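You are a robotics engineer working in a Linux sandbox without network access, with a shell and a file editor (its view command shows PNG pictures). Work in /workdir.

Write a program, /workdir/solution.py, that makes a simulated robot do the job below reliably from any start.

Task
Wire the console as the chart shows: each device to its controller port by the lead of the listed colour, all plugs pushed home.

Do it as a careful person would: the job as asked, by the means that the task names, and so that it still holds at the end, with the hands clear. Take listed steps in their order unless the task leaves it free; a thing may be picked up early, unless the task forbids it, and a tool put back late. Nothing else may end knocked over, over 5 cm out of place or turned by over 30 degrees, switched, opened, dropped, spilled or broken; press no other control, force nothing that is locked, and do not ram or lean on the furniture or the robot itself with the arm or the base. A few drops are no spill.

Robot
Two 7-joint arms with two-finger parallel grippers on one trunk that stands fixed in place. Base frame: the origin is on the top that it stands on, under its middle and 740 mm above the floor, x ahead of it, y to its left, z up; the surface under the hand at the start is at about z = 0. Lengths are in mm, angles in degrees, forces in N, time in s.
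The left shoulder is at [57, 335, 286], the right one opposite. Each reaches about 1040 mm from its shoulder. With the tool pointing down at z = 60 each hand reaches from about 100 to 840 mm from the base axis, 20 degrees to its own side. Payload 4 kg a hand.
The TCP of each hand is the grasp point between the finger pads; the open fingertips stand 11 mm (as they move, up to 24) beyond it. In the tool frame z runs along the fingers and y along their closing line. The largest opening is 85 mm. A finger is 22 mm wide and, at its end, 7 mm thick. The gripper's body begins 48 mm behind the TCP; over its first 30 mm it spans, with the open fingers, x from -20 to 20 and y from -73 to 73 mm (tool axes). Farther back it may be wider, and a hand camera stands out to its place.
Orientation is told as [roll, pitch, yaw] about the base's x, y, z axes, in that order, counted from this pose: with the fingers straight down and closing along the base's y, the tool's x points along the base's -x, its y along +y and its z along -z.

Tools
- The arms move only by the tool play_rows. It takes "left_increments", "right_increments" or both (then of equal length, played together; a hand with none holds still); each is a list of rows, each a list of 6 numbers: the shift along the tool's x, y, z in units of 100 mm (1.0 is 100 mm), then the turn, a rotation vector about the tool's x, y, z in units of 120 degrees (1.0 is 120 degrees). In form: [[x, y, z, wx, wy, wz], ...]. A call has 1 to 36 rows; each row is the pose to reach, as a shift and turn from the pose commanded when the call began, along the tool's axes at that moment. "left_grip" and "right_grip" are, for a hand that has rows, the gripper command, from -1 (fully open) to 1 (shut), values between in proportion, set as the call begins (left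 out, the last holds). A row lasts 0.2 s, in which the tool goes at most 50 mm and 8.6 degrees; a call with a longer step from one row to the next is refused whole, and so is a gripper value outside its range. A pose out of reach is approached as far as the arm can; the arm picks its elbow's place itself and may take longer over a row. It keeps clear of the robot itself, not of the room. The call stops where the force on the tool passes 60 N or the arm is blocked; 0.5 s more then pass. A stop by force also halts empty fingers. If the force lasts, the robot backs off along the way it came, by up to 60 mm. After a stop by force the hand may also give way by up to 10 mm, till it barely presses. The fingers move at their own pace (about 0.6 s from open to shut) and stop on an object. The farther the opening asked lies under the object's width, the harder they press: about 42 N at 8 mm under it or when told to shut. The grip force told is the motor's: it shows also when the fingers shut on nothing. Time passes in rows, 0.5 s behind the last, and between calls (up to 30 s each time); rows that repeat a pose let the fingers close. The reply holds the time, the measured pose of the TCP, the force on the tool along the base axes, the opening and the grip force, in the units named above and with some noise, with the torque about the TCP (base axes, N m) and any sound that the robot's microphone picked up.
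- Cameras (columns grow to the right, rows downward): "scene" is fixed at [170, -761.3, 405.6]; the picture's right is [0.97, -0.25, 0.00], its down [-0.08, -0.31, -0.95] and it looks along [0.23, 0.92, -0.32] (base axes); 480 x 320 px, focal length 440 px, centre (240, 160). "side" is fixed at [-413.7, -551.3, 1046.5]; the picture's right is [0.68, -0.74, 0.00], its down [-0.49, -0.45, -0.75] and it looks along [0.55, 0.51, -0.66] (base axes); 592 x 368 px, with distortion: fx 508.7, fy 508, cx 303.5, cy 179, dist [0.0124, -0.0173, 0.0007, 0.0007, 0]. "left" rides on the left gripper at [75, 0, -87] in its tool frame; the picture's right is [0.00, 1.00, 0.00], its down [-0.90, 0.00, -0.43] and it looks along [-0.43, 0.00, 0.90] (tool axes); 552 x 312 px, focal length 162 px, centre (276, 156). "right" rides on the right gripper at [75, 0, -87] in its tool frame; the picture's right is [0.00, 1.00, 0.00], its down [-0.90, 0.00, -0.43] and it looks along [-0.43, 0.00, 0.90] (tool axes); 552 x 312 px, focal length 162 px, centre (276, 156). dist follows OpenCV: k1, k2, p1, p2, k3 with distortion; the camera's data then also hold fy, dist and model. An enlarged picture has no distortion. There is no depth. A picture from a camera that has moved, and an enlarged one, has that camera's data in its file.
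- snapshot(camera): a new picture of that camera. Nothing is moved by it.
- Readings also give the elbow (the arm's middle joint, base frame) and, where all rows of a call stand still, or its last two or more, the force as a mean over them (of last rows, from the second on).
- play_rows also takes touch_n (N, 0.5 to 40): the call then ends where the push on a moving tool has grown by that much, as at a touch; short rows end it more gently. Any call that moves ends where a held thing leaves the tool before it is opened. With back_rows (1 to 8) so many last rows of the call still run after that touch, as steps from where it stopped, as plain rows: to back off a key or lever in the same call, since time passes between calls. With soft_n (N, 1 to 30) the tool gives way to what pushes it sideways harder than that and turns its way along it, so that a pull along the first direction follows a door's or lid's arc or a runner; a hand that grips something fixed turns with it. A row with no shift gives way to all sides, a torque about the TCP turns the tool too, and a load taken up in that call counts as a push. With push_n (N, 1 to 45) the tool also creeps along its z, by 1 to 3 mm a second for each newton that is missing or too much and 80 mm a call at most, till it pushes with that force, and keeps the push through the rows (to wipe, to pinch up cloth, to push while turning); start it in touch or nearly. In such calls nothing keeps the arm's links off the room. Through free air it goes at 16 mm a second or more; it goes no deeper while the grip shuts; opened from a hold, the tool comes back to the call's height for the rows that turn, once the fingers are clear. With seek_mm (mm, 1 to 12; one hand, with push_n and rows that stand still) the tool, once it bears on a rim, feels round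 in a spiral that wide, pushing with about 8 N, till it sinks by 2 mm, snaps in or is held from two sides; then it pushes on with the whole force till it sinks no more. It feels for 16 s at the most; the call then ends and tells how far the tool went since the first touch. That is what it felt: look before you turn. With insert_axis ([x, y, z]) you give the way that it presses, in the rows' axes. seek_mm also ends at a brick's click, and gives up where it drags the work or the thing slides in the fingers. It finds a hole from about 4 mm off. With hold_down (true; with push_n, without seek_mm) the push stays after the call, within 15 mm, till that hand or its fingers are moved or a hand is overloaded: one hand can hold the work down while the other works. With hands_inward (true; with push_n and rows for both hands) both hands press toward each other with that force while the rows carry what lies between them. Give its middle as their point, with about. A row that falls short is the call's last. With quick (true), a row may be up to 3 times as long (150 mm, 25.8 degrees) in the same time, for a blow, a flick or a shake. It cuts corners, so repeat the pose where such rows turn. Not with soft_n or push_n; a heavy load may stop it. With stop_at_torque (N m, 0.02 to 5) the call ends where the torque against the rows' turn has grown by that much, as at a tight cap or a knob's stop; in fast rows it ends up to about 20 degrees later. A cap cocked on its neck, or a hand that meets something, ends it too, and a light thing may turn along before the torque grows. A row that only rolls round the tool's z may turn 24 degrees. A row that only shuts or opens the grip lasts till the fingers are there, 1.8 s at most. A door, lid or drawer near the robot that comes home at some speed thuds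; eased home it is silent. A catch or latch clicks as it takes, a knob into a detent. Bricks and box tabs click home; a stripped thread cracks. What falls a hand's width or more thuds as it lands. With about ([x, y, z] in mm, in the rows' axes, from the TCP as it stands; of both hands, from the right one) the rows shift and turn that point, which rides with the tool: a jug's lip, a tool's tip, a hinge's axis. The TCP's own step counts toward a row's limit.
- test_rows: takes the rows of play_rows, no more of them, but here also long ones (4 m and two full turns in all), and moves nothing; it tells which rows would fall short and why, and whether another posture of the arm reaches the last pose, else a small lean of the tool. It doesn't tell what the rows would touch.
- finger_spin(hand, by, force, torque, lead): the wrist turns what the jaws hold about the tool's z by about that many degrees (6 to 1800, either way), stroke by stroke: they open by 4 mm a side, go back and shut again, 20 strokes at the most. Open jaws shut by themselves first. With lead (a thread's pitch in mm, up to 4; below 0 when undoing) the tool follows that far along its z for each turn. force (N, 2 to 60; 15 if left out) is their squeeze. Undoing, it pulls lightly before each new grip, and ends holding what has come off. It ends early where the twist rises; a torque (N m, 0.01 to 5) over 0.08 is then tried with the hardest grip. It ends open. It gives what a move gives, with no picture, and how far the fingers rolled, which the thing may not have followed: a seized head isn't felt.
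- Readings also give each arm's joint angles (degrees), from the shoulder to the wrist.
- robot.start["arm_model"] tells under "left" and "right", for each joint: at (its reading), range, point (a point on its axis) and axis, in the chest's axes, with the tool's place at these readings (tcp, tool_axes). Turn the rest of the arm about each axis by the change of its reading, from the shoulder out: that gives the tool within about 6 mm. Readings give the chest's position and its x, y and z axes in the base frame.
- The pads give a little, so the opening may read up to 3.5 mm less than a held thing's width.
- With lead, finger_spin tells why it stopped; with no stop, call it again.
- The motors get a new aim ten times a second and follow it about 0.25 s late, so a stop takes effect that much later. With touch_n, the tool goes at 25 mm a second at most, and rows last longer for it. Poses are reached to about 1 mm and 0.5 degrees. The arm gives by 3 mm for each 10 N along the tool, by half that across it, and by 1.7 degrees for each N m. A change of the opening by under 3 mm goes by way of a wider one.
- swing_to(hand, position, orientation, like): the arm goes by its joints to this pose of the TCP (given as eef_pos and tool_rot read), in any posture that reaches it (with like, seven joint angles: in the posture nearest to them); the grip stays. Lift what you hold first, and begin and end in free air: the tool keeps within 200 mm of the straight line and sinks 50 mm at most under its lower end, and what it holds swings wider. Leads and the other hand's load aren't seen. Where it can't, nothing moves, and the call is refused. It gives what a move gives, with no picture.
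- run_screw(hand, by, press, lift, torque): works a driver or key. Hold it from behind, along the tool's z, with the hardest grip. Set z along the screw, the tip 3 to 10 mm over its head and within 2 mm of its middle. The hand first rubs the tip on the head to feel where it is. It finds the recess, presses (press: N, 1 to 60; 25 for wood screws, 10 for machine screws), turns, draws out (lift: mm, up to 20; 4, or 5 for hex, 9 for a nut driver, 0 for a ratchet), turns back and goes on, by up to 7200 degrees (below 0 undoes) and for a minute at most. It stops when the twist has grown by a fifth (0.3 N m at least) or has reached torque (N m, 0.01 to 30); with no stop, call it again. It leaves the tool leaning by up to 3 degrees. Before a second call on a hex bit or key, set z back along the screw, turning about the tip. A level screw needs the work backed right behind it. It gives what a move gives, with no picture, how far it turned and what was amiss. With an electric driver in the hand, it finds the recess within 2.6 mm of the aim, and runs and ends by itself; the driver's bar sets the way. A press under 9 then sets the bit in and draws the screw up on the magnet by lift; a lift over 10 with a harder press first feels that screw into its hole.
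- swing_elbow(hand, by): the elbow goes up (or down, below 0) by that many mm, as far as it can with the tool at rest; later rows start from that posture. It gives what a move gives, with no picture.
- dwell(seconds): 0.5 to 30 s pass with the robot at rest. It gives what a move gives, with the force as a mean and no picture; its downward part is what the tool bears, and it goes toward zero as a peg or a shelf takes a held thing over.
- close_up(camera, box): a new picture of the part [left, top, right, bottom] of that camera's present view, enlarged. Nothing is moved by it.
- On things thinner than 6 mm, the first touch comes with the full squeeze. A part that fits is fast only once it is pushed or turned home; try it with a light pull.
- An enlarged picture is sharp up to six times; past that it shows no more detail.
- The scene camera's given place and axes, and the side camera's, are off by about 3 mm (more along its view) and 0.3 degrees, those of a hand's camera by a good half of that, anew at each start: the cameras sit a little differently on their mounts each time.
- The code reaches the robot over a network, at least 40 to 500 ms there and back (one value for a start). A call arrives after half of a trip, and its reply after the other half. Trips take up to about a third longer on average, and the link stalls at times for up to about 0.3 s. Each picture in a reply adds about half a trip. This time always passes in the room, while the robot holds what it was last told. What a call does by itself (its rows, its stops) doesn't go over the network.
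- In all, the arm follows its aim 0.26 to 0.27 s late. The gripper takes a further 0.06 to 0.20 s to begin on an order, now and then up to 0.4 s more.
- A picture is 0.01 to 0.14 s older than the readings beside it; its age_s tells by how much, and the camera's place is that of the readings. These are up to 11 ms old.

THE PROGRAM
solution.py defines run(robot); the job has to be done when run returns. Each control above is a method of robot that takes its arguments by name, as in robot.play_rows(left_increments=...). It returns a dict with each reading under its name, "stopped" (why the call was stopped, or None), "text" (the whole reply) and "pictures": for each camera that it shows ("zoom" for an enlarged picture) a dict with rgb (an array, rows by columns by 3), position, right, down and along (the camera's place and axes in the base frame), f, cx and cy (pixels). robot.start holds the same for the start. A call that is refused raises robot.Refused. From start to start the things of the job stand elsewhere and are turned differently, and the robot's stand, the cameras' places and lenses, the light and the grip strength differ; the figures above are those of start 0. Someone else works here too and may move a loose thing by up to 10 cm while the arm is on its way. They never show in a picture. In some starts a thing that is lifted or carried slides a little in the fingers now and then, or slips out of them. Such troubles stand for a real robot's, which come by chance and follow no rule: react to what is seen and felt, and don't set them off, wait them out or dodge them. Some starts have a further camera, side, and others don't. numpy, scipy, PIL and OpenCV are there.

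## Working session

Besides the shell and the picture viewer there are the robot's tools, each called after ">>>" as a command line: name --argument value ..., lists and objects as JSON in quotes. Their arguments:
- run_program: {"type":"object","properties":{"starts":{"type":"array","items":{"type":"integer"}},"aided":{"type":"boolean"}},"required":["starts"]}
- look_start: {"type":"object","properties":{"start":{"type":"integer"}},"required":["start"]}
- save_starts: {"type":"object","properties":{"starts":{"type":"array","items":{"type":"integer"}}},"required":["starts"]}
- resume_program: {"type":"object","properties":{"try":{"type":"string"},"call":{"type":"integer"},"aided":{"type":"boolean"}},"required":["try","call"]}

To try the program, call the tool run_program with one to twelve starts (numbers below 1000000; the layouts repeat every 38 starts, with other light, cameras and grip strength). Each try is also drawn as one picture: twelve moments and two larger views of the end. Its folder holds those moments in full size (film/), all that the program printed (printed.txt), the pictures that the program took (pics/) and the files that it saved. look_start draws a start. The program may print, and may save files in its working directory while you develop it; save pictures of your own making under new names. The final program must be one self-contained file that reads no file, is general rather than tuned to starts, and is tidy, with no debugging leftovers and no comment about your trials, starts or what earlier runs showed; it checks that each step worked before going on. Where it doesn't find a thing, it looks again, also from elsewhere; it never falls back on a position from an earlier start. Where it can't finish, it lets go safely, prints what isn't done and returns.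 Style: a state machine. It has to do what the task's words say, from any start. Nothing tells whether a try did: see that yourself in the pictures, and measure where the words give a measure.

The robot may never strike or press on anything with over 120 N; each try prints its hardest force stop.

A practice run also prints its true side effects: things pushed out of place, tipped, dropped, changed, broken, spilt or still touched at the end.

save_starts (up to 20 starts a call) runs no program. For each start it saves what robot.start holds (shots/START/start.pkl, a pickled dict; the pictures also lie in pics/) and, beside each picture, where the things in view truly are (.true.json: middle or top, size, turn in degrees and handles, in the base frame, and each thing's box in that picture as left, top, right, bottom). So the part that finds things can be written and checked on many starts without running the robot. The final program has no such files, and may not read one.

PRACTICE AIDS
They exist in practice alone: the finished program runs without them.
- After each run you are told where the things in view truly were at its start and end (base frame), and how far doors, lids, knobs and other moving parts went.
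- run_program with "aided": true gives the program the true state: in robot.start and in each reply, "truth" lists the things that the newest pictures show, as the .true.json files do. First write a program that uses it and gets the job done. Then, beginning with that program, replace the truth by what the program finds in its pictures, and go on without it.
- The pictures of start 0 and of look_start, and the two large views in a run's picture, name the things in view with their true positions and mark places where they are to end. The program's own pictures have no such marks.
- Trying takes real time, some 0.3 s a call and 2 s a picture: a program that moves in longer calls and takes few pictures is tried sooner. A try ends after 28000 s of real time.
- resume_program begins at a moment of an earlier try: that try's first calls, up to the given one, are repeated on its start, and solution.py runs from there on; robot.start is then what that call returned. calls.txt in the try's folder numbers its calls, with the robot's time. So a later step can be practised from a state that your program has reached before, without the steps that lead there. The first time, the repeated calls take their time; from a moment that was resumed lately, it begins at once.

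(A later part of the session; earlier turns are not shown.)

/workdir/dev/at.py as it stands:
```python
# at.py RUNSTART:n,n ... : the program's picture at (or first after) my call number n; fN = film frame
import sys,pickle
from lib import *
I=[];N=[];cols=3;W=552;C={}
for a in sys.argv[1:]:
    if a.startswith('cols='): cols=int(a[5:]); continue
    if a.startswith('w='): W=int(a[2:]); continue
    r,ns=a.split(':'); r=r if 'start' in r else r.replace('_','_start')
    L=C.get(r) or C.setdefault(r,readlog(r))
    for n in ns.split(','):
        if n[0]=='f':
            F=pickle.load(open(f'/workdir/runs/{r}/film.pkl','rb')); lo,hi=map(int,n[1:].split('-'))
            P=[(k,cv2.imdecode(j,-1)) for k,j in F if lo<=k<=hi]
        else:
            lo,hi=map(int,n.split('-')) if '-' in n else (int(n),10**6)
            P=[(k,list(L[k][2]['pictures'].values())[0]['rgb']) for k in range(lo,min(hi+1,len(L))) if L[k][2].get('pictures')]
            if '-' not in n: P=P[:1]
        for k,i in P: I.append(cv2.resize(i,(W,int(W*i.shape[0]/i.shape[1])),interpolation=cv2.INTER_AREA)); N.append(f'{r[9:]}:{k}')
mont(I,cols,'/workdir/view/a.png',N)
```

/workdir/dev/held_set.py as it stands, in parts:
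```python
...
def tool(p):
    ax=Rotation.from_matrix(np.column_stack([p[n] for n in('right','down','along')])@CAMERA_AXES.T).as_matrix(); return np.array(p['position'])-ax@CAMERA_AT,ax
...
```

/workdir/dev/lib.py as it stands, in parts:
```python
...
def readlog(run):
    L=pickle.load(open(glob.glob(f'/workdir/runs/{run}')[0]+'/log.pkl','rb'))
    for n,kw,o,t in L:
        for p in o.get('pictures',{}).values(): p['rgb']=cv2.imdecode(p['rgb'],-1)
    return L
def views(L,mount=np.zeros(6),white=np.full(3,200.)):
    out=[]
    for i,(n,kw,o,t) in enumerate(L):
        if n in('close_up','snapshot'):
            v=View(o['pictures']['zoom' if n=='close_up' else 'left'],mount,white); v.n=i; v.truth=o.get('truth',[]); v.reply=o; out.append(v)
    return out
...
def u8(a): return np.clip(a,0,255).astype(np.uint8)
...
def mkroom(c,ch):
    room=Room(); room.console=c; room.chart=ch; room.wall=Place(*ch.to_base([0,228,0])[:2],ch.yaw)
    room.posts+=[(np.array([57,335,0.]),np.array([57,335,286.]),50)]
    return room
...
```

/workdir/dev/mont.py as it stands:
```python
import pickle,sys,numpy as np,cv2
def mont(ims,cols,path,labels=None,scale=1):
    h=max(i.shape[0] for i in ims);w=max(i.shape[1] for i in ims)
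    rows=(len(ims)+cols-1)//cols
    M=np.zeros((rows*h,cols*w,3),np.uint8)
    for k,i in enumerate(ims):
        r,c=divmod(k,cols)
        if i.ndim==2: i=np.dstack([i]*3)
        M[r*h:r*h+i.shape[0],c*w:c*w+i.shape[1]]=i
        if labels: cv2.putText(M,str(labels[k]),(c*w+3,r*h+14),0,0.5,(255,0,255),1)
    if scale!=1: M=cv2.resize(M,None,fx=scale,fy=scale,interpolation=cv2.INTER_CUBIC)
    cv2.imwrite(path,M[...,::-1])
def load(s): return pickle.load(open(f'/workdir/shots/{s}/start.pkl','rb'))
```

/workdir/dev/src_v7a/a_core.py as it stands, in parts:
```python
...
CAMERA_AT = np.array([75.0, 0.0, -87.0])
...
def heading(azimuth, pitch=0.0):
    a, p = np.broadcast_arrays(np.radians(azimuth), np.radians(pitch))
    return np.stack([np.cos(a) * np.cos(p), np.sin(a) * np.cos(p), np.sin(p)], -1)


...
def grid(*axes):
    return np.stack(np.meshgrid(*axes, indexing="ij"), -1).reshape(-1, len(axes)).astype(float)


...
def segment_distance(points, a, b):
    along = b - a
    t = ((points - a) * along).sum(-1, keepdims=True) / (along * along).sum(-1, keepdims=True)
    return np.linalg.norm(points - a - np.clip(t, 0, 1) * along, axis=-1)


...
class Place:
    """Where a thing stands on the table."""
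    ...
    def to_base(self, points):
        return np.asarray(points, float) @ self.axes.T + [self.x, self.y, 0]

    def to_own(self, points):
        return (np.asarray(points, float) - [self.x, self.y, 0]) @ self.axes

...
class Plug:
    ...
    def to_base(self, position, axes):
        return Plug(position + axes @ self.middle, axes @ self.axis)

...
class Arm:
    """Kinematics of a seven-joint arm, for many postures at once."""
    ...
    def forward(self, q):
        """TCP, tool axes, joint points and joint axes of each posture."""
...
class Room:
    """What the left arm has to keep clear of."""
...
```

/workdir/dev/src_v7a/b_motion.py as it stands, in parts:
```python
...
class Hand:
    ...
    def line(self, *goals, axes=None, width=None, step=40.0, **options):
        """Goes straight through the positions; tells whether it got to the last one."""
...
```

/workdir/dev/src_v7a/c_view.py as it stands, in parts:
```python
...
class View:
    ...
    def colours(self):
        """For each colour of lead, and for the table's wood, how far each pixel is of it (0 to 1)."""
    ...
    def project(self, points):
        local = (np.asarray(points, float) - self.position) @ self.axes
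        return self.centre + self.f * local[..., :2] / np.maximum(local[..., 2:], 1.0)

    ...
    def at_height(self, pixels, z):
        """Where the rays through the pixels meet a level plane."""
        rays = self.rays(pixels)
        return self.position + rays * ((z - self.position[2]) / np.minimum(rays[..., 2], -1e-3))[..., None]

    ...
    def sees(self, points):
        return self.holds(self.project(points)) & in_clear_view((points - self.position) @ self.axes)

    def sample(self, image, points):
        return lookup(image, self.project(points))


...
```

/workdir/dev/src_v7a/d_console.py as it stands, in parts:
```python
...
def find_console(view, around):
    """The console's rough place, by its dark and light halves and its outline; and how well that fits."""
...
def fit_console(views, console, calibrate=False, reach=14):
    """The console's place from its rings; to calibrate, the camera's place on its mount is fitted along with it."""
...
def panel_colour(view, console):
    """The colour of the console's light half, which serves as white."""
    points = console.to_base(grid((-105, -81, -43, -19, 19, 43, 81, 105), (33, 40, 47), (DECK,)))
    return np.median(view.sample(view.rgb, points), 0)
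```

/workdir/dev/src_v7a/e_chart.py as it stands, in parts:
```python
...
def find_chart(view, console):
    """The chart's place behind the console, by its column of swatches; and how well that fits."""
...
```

View /workdir/view/a.png

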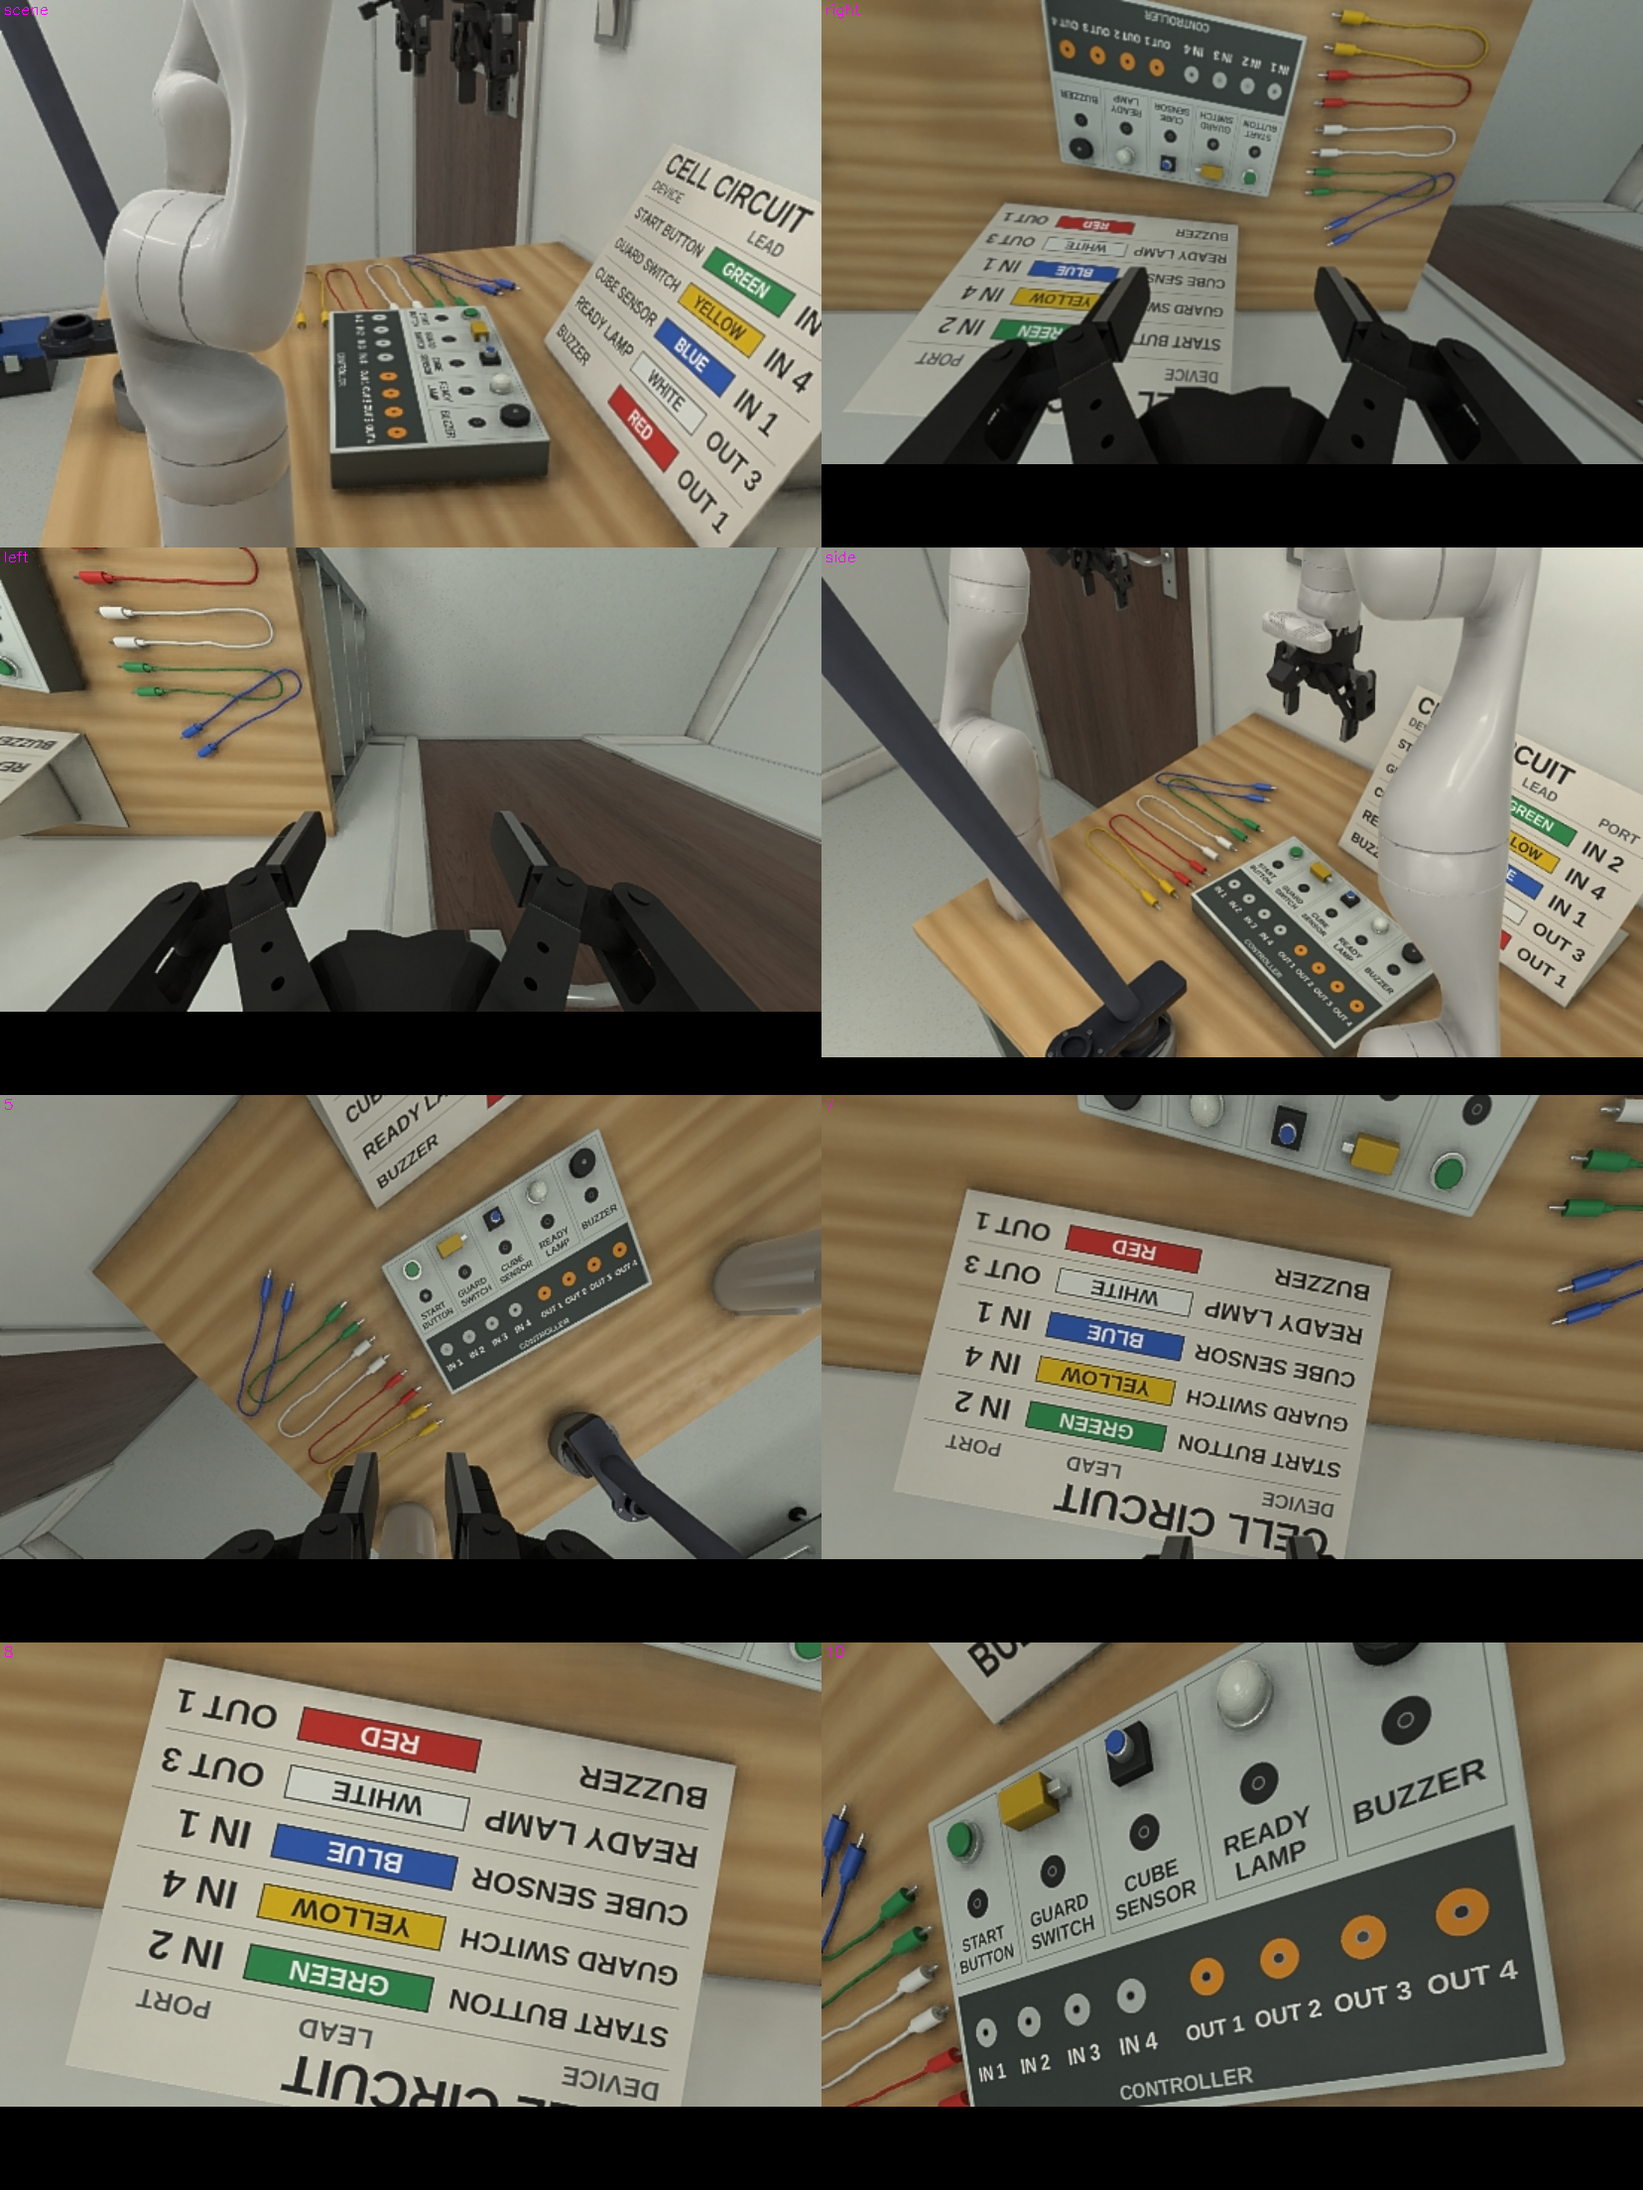

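```bash
cd /workdir/dev; python3 - <<'E'
from lib import *
L=readlog('018_start16'); V=views(L)
c,s=find_console(V[0],[330,90]); c,_=fit_console(V[:1],c)
ch=find_chart(V[2],c)[0]; print(c,ch)
room=mkroom(c,ch); arm=Arm(L[0][2],'left')
for n in (236,237,243,247,248,252,253,364,365,244,249):
    o=L[n][2]; q=np.array(o['left_joint angles']); tcp,tool,J,_=arm.forward(q)
    cam=tcp[0]+tool[0]@CAMERA_AT
    print(n,'tcp',np.round(tcp[0]),'elbow',np.round(J[0,3]),'wrist',np.round(J[0,5]),'cam',np.round(cam),'| wall: wrist',np.round(room.wall.to_own(J[0,5])),'cam',np.round(room.wall.to_own(cam)),'tcp',np.round(room.wall.to_own(tcp[0])))
v=V[0]
for px in ((93*2/3,(1281-1104)*2/3),(250*2/3,0),(330*2/3,(1510-1104)*2/3)):
    p=v.at_height(np.array(px),0); print(np.round(p),np.round(room.wall.to_own(p)))
print(L[364][2]['text'][-700:]); print(L[237][2]['text'][-500:])
E
```

```text
Place(x=np.float64(288.20047423546447), y=np.float64(-56.350045329485354), yaw=np.float64(-100.19867429388394)) Place(x=np.float64(459.1485656052895), y=np.float64(-174.24726936375325), yaw=np.float64(-96.19867429388394))
236 tcp [415. 251. 255.] elbow [246. 349. 663.] wrist [526. 267. 544.] cam [409. 193. 354.] | wall: wrist [-446. -210.  544.] cam [-360. -317.  354.] tcp [-418. -317.  255.]
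237 tcp [524. 273. 154.] elbow [367. 393. 567.] wrist [637. 292. 442.] cam [497. 240. 261.] | wall: wrist [-483. -101.  442.] cam [-416. -236.  261.] tcp [-451. -212.  154.]
243 tcp [535. 273. 149.] elbow [365. 374. 572.] wrist [640. 302. 439.] cam [505. 243. 256.] | wall: wrist [-493.  -99.  439.] cam [-420. -227.  256.] tcp [-453. -201.  149.]
247 tcp [626. 289. 200.] elbow [360. 402. 573.] wrist [663. 386. 491.] cam [605. 253. 307.] | wall: wrist [-579.  -86.  491.] cam [-440. -129.  307.] tcp [-479. -112.  200.]
248 tcp [622. 288. 207.] elbow [359. 401. 573.] wrist [664. 386. 497.] cam [603. 252. 314.] | wall: wrist [-580.  -85.  497.] cam [-439. -131.  314.] tcp [-477. -116.  207.]
252 tcp [618. 290. 200.] elbow [360. 402. 572.] wrist [664. 386. 490.] cam [601. 253. 308.] | wall: wrist [-579.  -85.  490.] cam [-440. -133.  308.] tcp [-478. -121.  200.]
253 tcp [626. 291. 149.] elbow [372. 409. 557.] wrist [663. 389. 440.] cam [607. 255. 256.] | wall: wrist [-582.  -86.  440.] cam [-442. -128.  256.] tcp [-481. -113.  149.]
364 tcp [600. 232. 186.] elbow [342. 257. 590.] wrist [638. 213. 493.] cam [673. 187. 262.] | wall: wrist [-405.  -93.  493.] cam [-382.  -55.  262.] tcp [-419. -132.  186.]
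365 tcp [580. 216. 592.] elbow [173. 232. 679.] wrist [412.  76. 811.] cam [492. 142. 601.] | wall: wrist [-244. -302.  811.] cam [-318. -230.  601.] tcp [-401. -150.  592.]
244 tcp [486. 291. 587.] elbow [127. 338. 701.] wrist [387. 327. 878.] cam [525. 277. 694.] | wall: wrist [-491. -353.  878.] cam [-455. -212.  694.] tcp [-465. -251.  587.]
249 tcp [592. 340. 561.] elbow [168. 448. 675.] wrist [452. 584. 691.] cam [568. 381. 666.] | wall: wrist [-753. -317.  691.] cam [-564. -180.  666.] tcp [-526. -152.  561.]
[700. 416.   0.] [-613.  -53.    0.]
[693.  77.   0.] [-275.  -23.    0.]
[199. 411.   0.] [-554. -550.    0.]
3.6, 8.7, 64.7, -3.6, 79.6, 24.9]
left_elbow: [341.0, 259.1, 588.1]
right_eef_pos: [225.1, -328.8, 458.9]
right_tool_rot: [11.3, -10.3, -47.9]
right_force: [0.2, 0.4, -0.3]
right_wrist_torque: [0.03, 0.0, 0.01]
right_grip_width: 85.1
right_finger_force: 0.1
right_joint angles: [0.7, -30.2, 0.3, 100.1, 0.2, 94.8, 132.7]
right_elbow: [-151.2, -337.8, 650.6]
chest position: [0.1, -0.0, 285.9]
chest axes: [[1.0, -0.0002, 0.0], [0.0002, 1.0, 0.0], [0.0, 0.0, 1.0]]
hardest press of base, trunk or arm so far: 62 N
stops so far: 7, the hardest at 60 N
stopped (left hand): the force on the tool passed its limit at 60 N (the readings are from after the stop); the commanded pose is now the measured one
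0
right_joint angles: [0.4, -30.2, 0.2, 100.1, 0.1, 94.8, 132.9]
right_elbow: [-149.0, -337.0, 650.2]
the left forearm leant on something, up to 87 N
chest position: [-0.1, -0.0, 285.9]
chest axes: [[1.0, 0.0, 0.0005], [0.0, 1.0, -0.0001], [-0.0005, 0.0001, 1.0]]
hardest press of base, trunk or arm so far: 53 N
stops so far: 1, the hardest at 60 N
stopped (left hand): the force on the tool passed its limit at 60 N (the readings are from after the stop); the commanded pose is now the measured one
```

```bash
cd /workdir; ls shots | tr '\n' ' '; ls runs | tr '\n' ' ' | cut -c1-1500; grep -l "leant on" runs/*/printed.txt
```

```text
0 1 10 11 12 13 14 15 16 17 18 19 2 20 21 22 23 24 25 26 27 3 4 5 6 7 8 9 003_start7 004_start6 005_start14 006_start6 007_start6 008_start0 008_start10 008_start12 009_start1 009_start11 009_start13 009_start15 009_start18 009_start3 009_start4 009_start6 009_start7 009_start9 010_start1 010_start10 010_start13 010_start6 011_start0 011_start1 011_start10 011_start13 011_start22 011_start4 011_start6 011_start8 012_start0 012_start1 012_start13 012_start2 012_start22 012_start4 012_start5 012_start6 013_start1 013_start11 013_start12 013_start14 013_start22 013_start3 013_start7 013_start9 014_start1 015_start0 015_start12 015_start2 015_start22 015_start4 015_start5 015_start6 015_start8 016_start4 016_start5 016_start6 017_start1 017_start22 017_start3 017_start5 017_start6 017_start7 017_start8 017_start9 018_start1 018_start10 018_start11 018_start13 018_start14 018_start15 018_start16 018_start7 
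runs/017_start7/printed.txt
runs/018_start16/printed.txt
```

```bash
cd /workdir; grep -B2 -A1 "leant on" runs/017_start7/printed.txt | cut -c1-250; cd dev; python3 - <<'E'
from lib import *
I=[];N=[]
for s in range(28):
    S=pickle.load(open(f'/workdir/shots/{s}/start.pkl','rb'))
    I.append(cv2.resize(S['pictures']['scene']['rgb'],(330,220),interpolation=cv2.INTER_AREA)); N.append(str(s))
mont(I,5,'/workdir/view/a.png',N)
E
```

```text
   seat -0.25 0.34 0.34
The red plug is home in BUZZER.
   [134] t=302.8 (2) play_ l [315.8, -105.4, 72.5] F [-0.2, -0.2, 0.6] w 21.6 q [109, 47, 47, 122, 62, -3, 60] the left forearm leant on something, up to 21 N
   [135] t=304.1 (1) play_ l [290.7, -94.4, 98.1] F [0.2, 0.3, 0.5] w 21.6 q [107, 38, 38, 124, 63, 8, 62]
```

View /workdir/view/a.png

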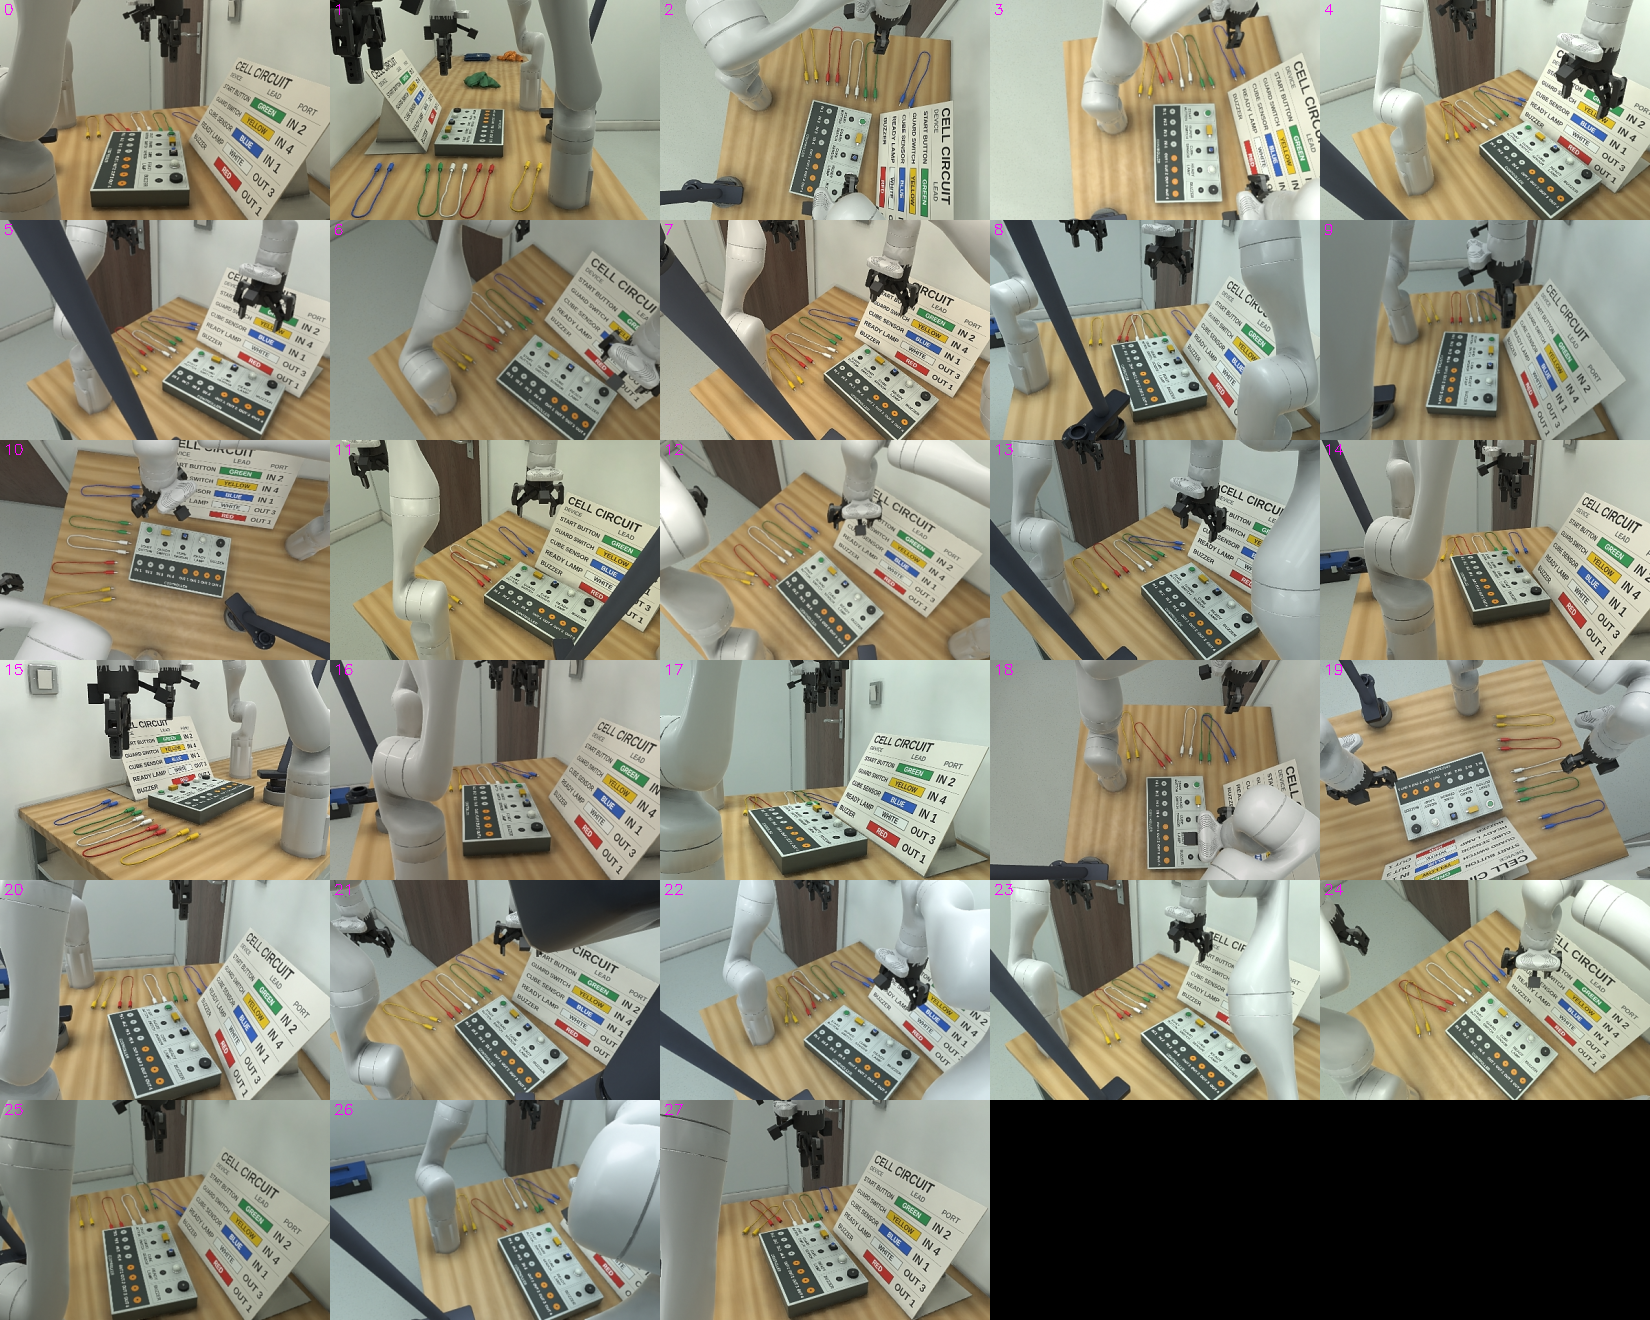

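```bash
cd /workdir/dev; cat src/d_console.py | sed -n 1,60p; cat > t_wall.py <<'E'
from lib import *
import os
def find_wall(views, chart):
    tries = grid(np.arange(-30, 30.1, 1), np.arange(150, 460, 4))
    along, back = heading(chart.yaw + tries[:, 0]), heading(chart.yaw + tries[:, 0] + 90)
    feet = chart.to_base(np.outer(tries[:, 1], [0, 1, 0]))
    lines = feet[:, None] + np.arange(-700, 701, 10)[:, None] * along[:, None]
    scores = 0
    for view in views:
        front, edge, far = (view.sample(view.colours["wood"], lines + shift * back[:, None]) for shift in (-5, 5, 40))
        scores = scores + ((front - edge).clip(0) * (1 - far) * view.sees(lines + 5 * back[:, None])).sum(1) * 10
    k = scores.argmax()
    return Place(*feet[k, :2], chart.yaw + tries[k, 0]), scores[k], tries[k]
I=[];N=[];seen=set()
for r in sorted(glob.glob('/workdir/runs/01[1-9]*'))[::-1]:
    r=os.path.basename(r); s=r.split('start')[1]
    if s in seen or not os.path.exists(f'/workdir/runs/{r}/log.pkl') or r[:3] in('014','016'): continue
    seen.add(s); L=readlog(r); V=views(L[:12])
    c,_=find_console(V[0],[330,90]); c,_=fit_console(V[:1],c); w=panel_colour(V[0],c)
    V=views(L[:12],white=w); ch=find_chart(V[2],c)[0]; t=time.process_time()
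    res=[find_wall(v,ch) for v in (V[:1],V[1:2],V[:2])]
    W=res[2][0]
    print(r,'console',round(c.yaw),'chart',round(ch.yaw),[(round(x[1]),*x[2].tolist()) for x in res],'wall yaw',round(W.yaw),'dist',round(-W.to_own([0,0,0])[1]),round(time.process_time()-t,1))
    im=u8(V[0].rgb).copy(); a,b=V[0].project(W.to_base([[-700,0,0],[500,0,0]])); cv2.line(im,tuple(np.int32(a)),tuple(np.int32(b)),(255,0,255),1)
    I.append(cv2.resize(im,(414,234),interpolation=cv2.INTER_AREA));N.append(s)
mont(I,4,'/workdir/view/a.png',N)
E
python3 t_wall.py
```

```text
# ---------------------------------------------------------------- the console

def peak_of(scores):
    """The highest score and its place (column, row), to a fraction of a cell."""
    row, column = np.unravel_index(scores.argmax(), scores.shape)
    place = np.array([column, row], float)
    if 0 < row < scores.shape[0] - 1 and 0 < column < scores.shape[1] - 1:
        for k, (a, b, c) in enumerate((scores[row, column - 1:column + 2], scores[row - 1:row + 2, column])):
            place[k] += 0.5 * (a - c) / min(a - 2 * b + c, -1e-9)
    return float(scores[row, column]), place


def sheet(xs, ys, z):
    """Points of a level plane, laid out like a picture's pixels."""
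    x, y = np.meshgrid(xs, ys)
    return np.dstack([x, y, np.full(x.shape, z)])


def find_console(view, around):
    """The console's rough place, by its dark and light halves and its outline; and how well that fits."""
    x, y, _ = np.moveaxis(sheet(np.arange(-180, 181, 5), np.arange(-125, 126, 5), DECK), -1, 0)
    outside = ((np.abs(x) > CONSOLE_HALF[0]) | (np.abs(y) > CONSOLE_HALF[1])).astype(np.float32)
    light = ((y > -13) | (y < -97) | (np.abs(x) > 153)).astype(np.float32)[4:-4, 4:-4]
    brightness = np.log(view.rgb.mean(2) + 10)
    warmth = ramp((view.rgb[..., 0] - view.rgb[..., 2]) / (view.rgb[..., 0] + view.rgb[..., 2] + 20), -0.15, 0.35)
    span = np.arange(-520, 521, 5)
    plane = sheet(span, span, DECK)
    best = (-1.0, None)
    for yaw in range(-180, 180, 4):
        place = Place(*around[:2], yaw)
        seen = view.sample(np.dstack([brightness, warmth]), place.to_base(plane))
        scores = (cv2.matchTemplate(seen[4:-4, 4:-4, 0].copy(), light, cv2.TM_CCOEFF_NORMED)
                  + cv2.matchTemplate(seen[..., 1].copy(), outside, cv2.TM_CCOEFF_NORMED)) / 2
        score, cell = peak_of(scores)
        if score > best[0]:
            best = score, Place(*place.to_base([*(span[0] + 5 * cell + [180, 125]), 0])[:2], yaw)
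    return best[1], best[0]


def find_rings(view, console, names, reach):
    """Where in the picture the sockets' rings are, each sought within reach of its expected place."""
    cell = 0.5
    radius = np.linalg.norm(sheet(*[np.arange(-13, 13.1, cell)] * 2, 0), axis=-1)
    disc = ramp(RING - radius, -0.4, 0.4).astype(np.float32)
    mask = ((radius > 4.5) & (radius < 13)).astype(np.float32)
    span = np.arange(-13 - reach, 13.1 + reach, cell)
    found = {}
    for name in names:
        socket = np.array([*SOCKETS[name], 0])
        pixels = view.project(console.to_base(sheet(span, span, DECK) + socket))
        if not view.sees(console.to_base(grid((-11, 11), (-11, 11), (DECK,)) + socket)).all():
            continue
        patch = lookup(view.rgb.max(2), pixels)
        scores = cv2.matchTemplate(patch, disc if name in PORTS else 1 - disc, cv2.TM_CCOEFF_NORMED, mask=mask)
        score, place = peak_of(np.nan_to_num(scores, posinf=0, neginf=0))
        offset = place * cell - reach
        if score > 0.8 and np.abs(offset).max() < reach - cell:
            found[name] = view.project(console.to_base(socket + [*offset, DECK]))
018_start7 console -98 chart -93 [(224, 2.0, 226.0), (488, 3.0, 230.0), (636, 3.0, 230.0)] wall yaw -90 dist 695 1.0
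018_start16 console -100 chart -96 [(312, 6.0, 238.0), (540, 6.0, 234.0), (749, 6.0, 238.0)] wall yaw -90 dist 696 1.0
018_start15 console -132 chart -137 [(181, -3.0, 190.0), (266, 2.0, 218.0), (426, 2.0, 218.0)] wall yaw -135 dist 547 1.0
018_start14 console -88 chart -92 [(320, 1.0, 250.0), (376, 2.0, 258.0), (687, 2.0, 258.0)] wall yaw -90 dist 701 1.0
018_start13 console -102 chart -91 [(270, 1.0, 210.0), (470, 1.0, 210.0), (740, 1.0, 210.0)] wall yaw -90 dist 746 1.0
018_start11 console -131 chart -136 [(200, 0.0, 230.0), (311, 0.0, 234.0), (499, 0.0, 234.0)] wall yaw -136 dist 545 1.1
018_start10 console -138 chart -135 [(200, -1.0, 214.0), (517, 0.0, 214.0), (616, 0.0, 214.0)] wall yaw -135 dist 542 1.1
018_start1 console -94 chart -88 [(111, -1.0, 166.0), (261, -3.0, 238.0), (261, -3.0, 238.0)] wall yaw -91 dist 689 1.2
017_start9 console -101 chart -84 [(227, -7.0, 246.0), (473, -6.0, 238.0), (693, -6.0, 238.0)] wall yaw -90 dist 690 1.2
017_start8 console -132 chart -131 [(36, 18.0, 162.0), (314, -3.0, 234.0), (314, -3.0, 234.0)] wall yaw -134 dist 554 1.2
017_start6 console -81 chart -92 [(208, 2.0, 230.0), (476, 2.0, 234.0), (680, 2.0, 234.0)] wall yaw -90 dist 748 1.3
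017_start5 console -84 chart -94 [(210, 4.0, 250.0), (254, 4.0, 246.0), (454, 4.0, 246.0)] wall yaw -90 dist 742 1.2
017_start3 console -97 chart -88 [(380, -2.0, 218.0), (381, -2.0, 218.0), (761, -2.0, 218.0)] wall yaw -90 dist 698 1.1
017_start22 console -77 chart -91 [(239, 0.0, 198.0), (327, 1.0, 206.0), (564, 1.0, 206.0)] wall yaw -90 dist 697 1.2
015_start4 console -90 chart -90 [(165, 21.0, 158.0), (175, 0.0, 238.0), (215, 0.0, 238.0)] wall yaw -90 dist 743 1.2
015_start2 console -98 chart -89 [(191, 1.0, 234.0), (353, 0.0, 246.0), (511, 0.0, 242.0)] wall yaw -89 dist 743 1.1
015_start12 console -142 chart -135 [(140, 0.0, 210.0), (515, 0.0, 210.0), (655, 0.0, 210.0)] wall yaw -135 dist 500 1.1
015_start0 console -103 chart -90 [(320, 0.0, 238.0), (570, 0.0, 242.0), (779, 0.0, 238.0)] wall yaw -90 dist 695 1.2
```

View /workdir/view/a.png

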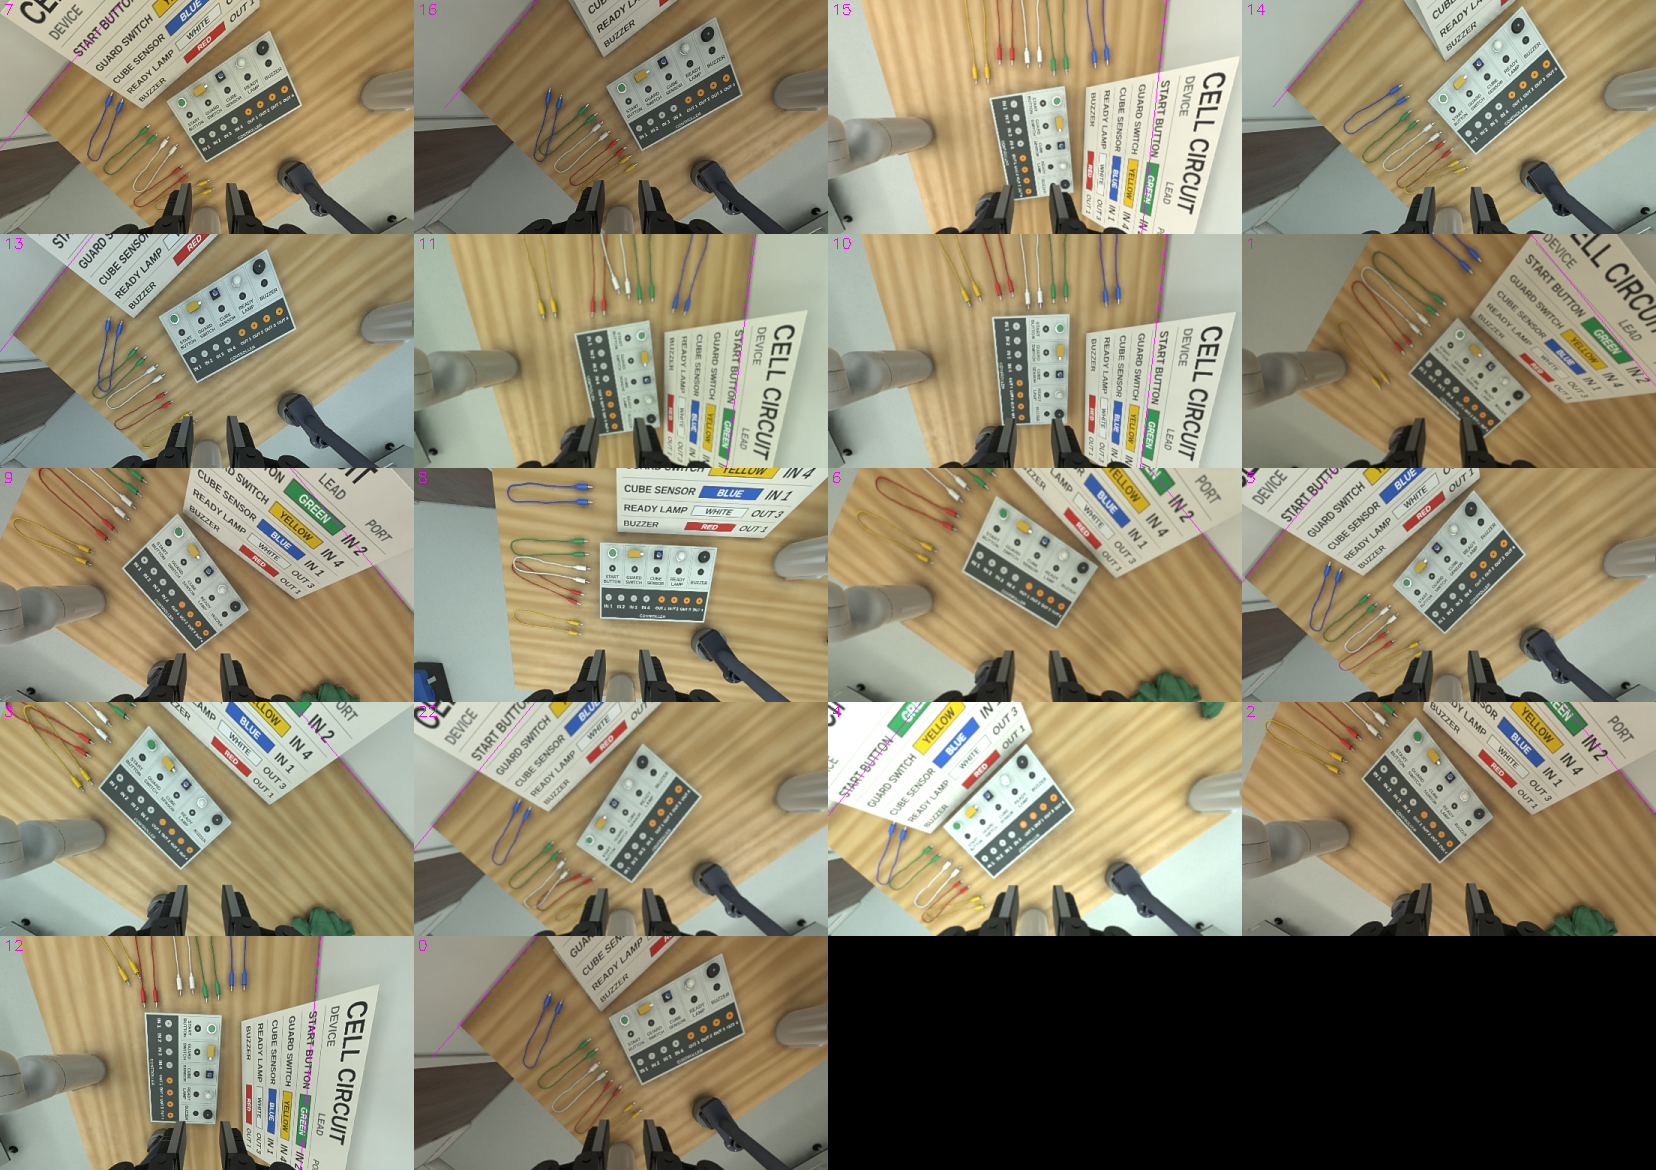

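```bash
cd /workdir/dev; python3 - <<'E'
from lib import *
L=readlog('017_start7'); arm=Arm(L[0][2],'left'); room=Room(); ra=Arm(L[0][2],'right')
for n in range(122,137):
    o=L[n][2]
    if 'left_joint angles' not in o: continue
    q=np.array(o['left_joint angles']); tcp,tool,J,_=arm.forward(q)
    fore=np.linspace(J[0,3],J[0,5],30); up=np.linspace(J[0,1],J[0,3],30)
    print(n,np.round(q),'elbow',np.round(J[0,3]),o['left_elbow'],'wrist',np.round(J[0,5]),[ (round(segment_distance(fore,a,b).min()-r),round(segment_distance(up,a,b).min()-r)) for a,b,r in room.posts], 'LEANT'*('leant' in o['text']))
print(np.round(ra.forward(np.array(o['right_joint angles']))[2][0]))
E
python3 at.py 017_7:f100-135 cols=4 w=400
```

```text
122 [ 90.  25.  19. 116.  50.  25.  86.] elbow [ 66. 148. 665.] [64.7, 147.4, 664.5] wrist [151. -35. 425.] [(338, 347), (305, 344), (188, 216), (201, 207)] 
125 [ 92.  29.  22. 118.  54.  20.  80.] elbow [ 58. 125. 653.] [57.3, 122.6, 652.1] wrist [150. -35. 399.] [(315, 347), (281, 344), (178, 194), (186, 186)] 
127 [ 97.  33.  28. 120.  59.  15.  72.] elbow [ 38. 101. 638.] [38.5, 99.2, 640.3] wrist [148. -34. 376.] [(293, 347), (258, 343), (159, 162), (157, 157)] 
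128 [102.  38.  36. 121.  63.   8.  65.] elbow [ 13.  69. 613.] [14.7, 69.2, 614.1] wrist [147. -34. 348.] [(267, 345), (232, 338), (120, 120), (119, 119)] 
130 [102.  39.  37. 121.  64.   6.  64.] elbow [  8.  65. 609.] [9.8, 64.8, 609.7] wrist [147. -33. 345.] [(264, 344), (228, 337), (113, 113), (114, 114)] 
131 [104.  42.  40. 121.  64.   4.  62.] elbow [ -1.  55. 598.] [-1.8, 59.0, 596.9] wrist [148. -34. 336.] [(257, 342), (221, 335), (99, 99), (102, 102)] 
132 [109.  47.  47. 122.  62.  -3.  60.] elbow [-35.  34. 569.] [-36.2, 33.0, 569.4] wrist [145. -32. 320.] [(241, 335), (205, 327), (54, 54), (74, 74)] 
134 [109.  47.  47. 122.  62.  -3.  60.] elbow [-35.  34. 569.] [-36.2, 33.0, 569.4] wrist [144. -32. 320.] [(241, 335), (204, 327), (54, 54), (73, 73)] LEANT
135 [107.  38.  38. 124.  63.   8.  62.] elbow [ -9.  77. 615.] [-11.0, 74.7, 613.8] wrist [123. -25. 349.] [(257, 345), (224, 339), (106, 106), (104, 104)] 
136 [ 96.  24.  22. 119.  52.  26.  80.] elbow [ 47. 158. 670.] [49.0, 158.6, 666.3] wrist [124. -24. 424.] [(328, 347), (298, 343), (167, 209), (187, 199)] 
[[  60. -330.  158.]
 [  60. -335.  286.]
 [ -45. -344.  468.]
 [-151. -339.  650.]
 [  45. -330.  721.]
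 [ 145. -329.  757.]
 [ 188. -329.  596.]]
```

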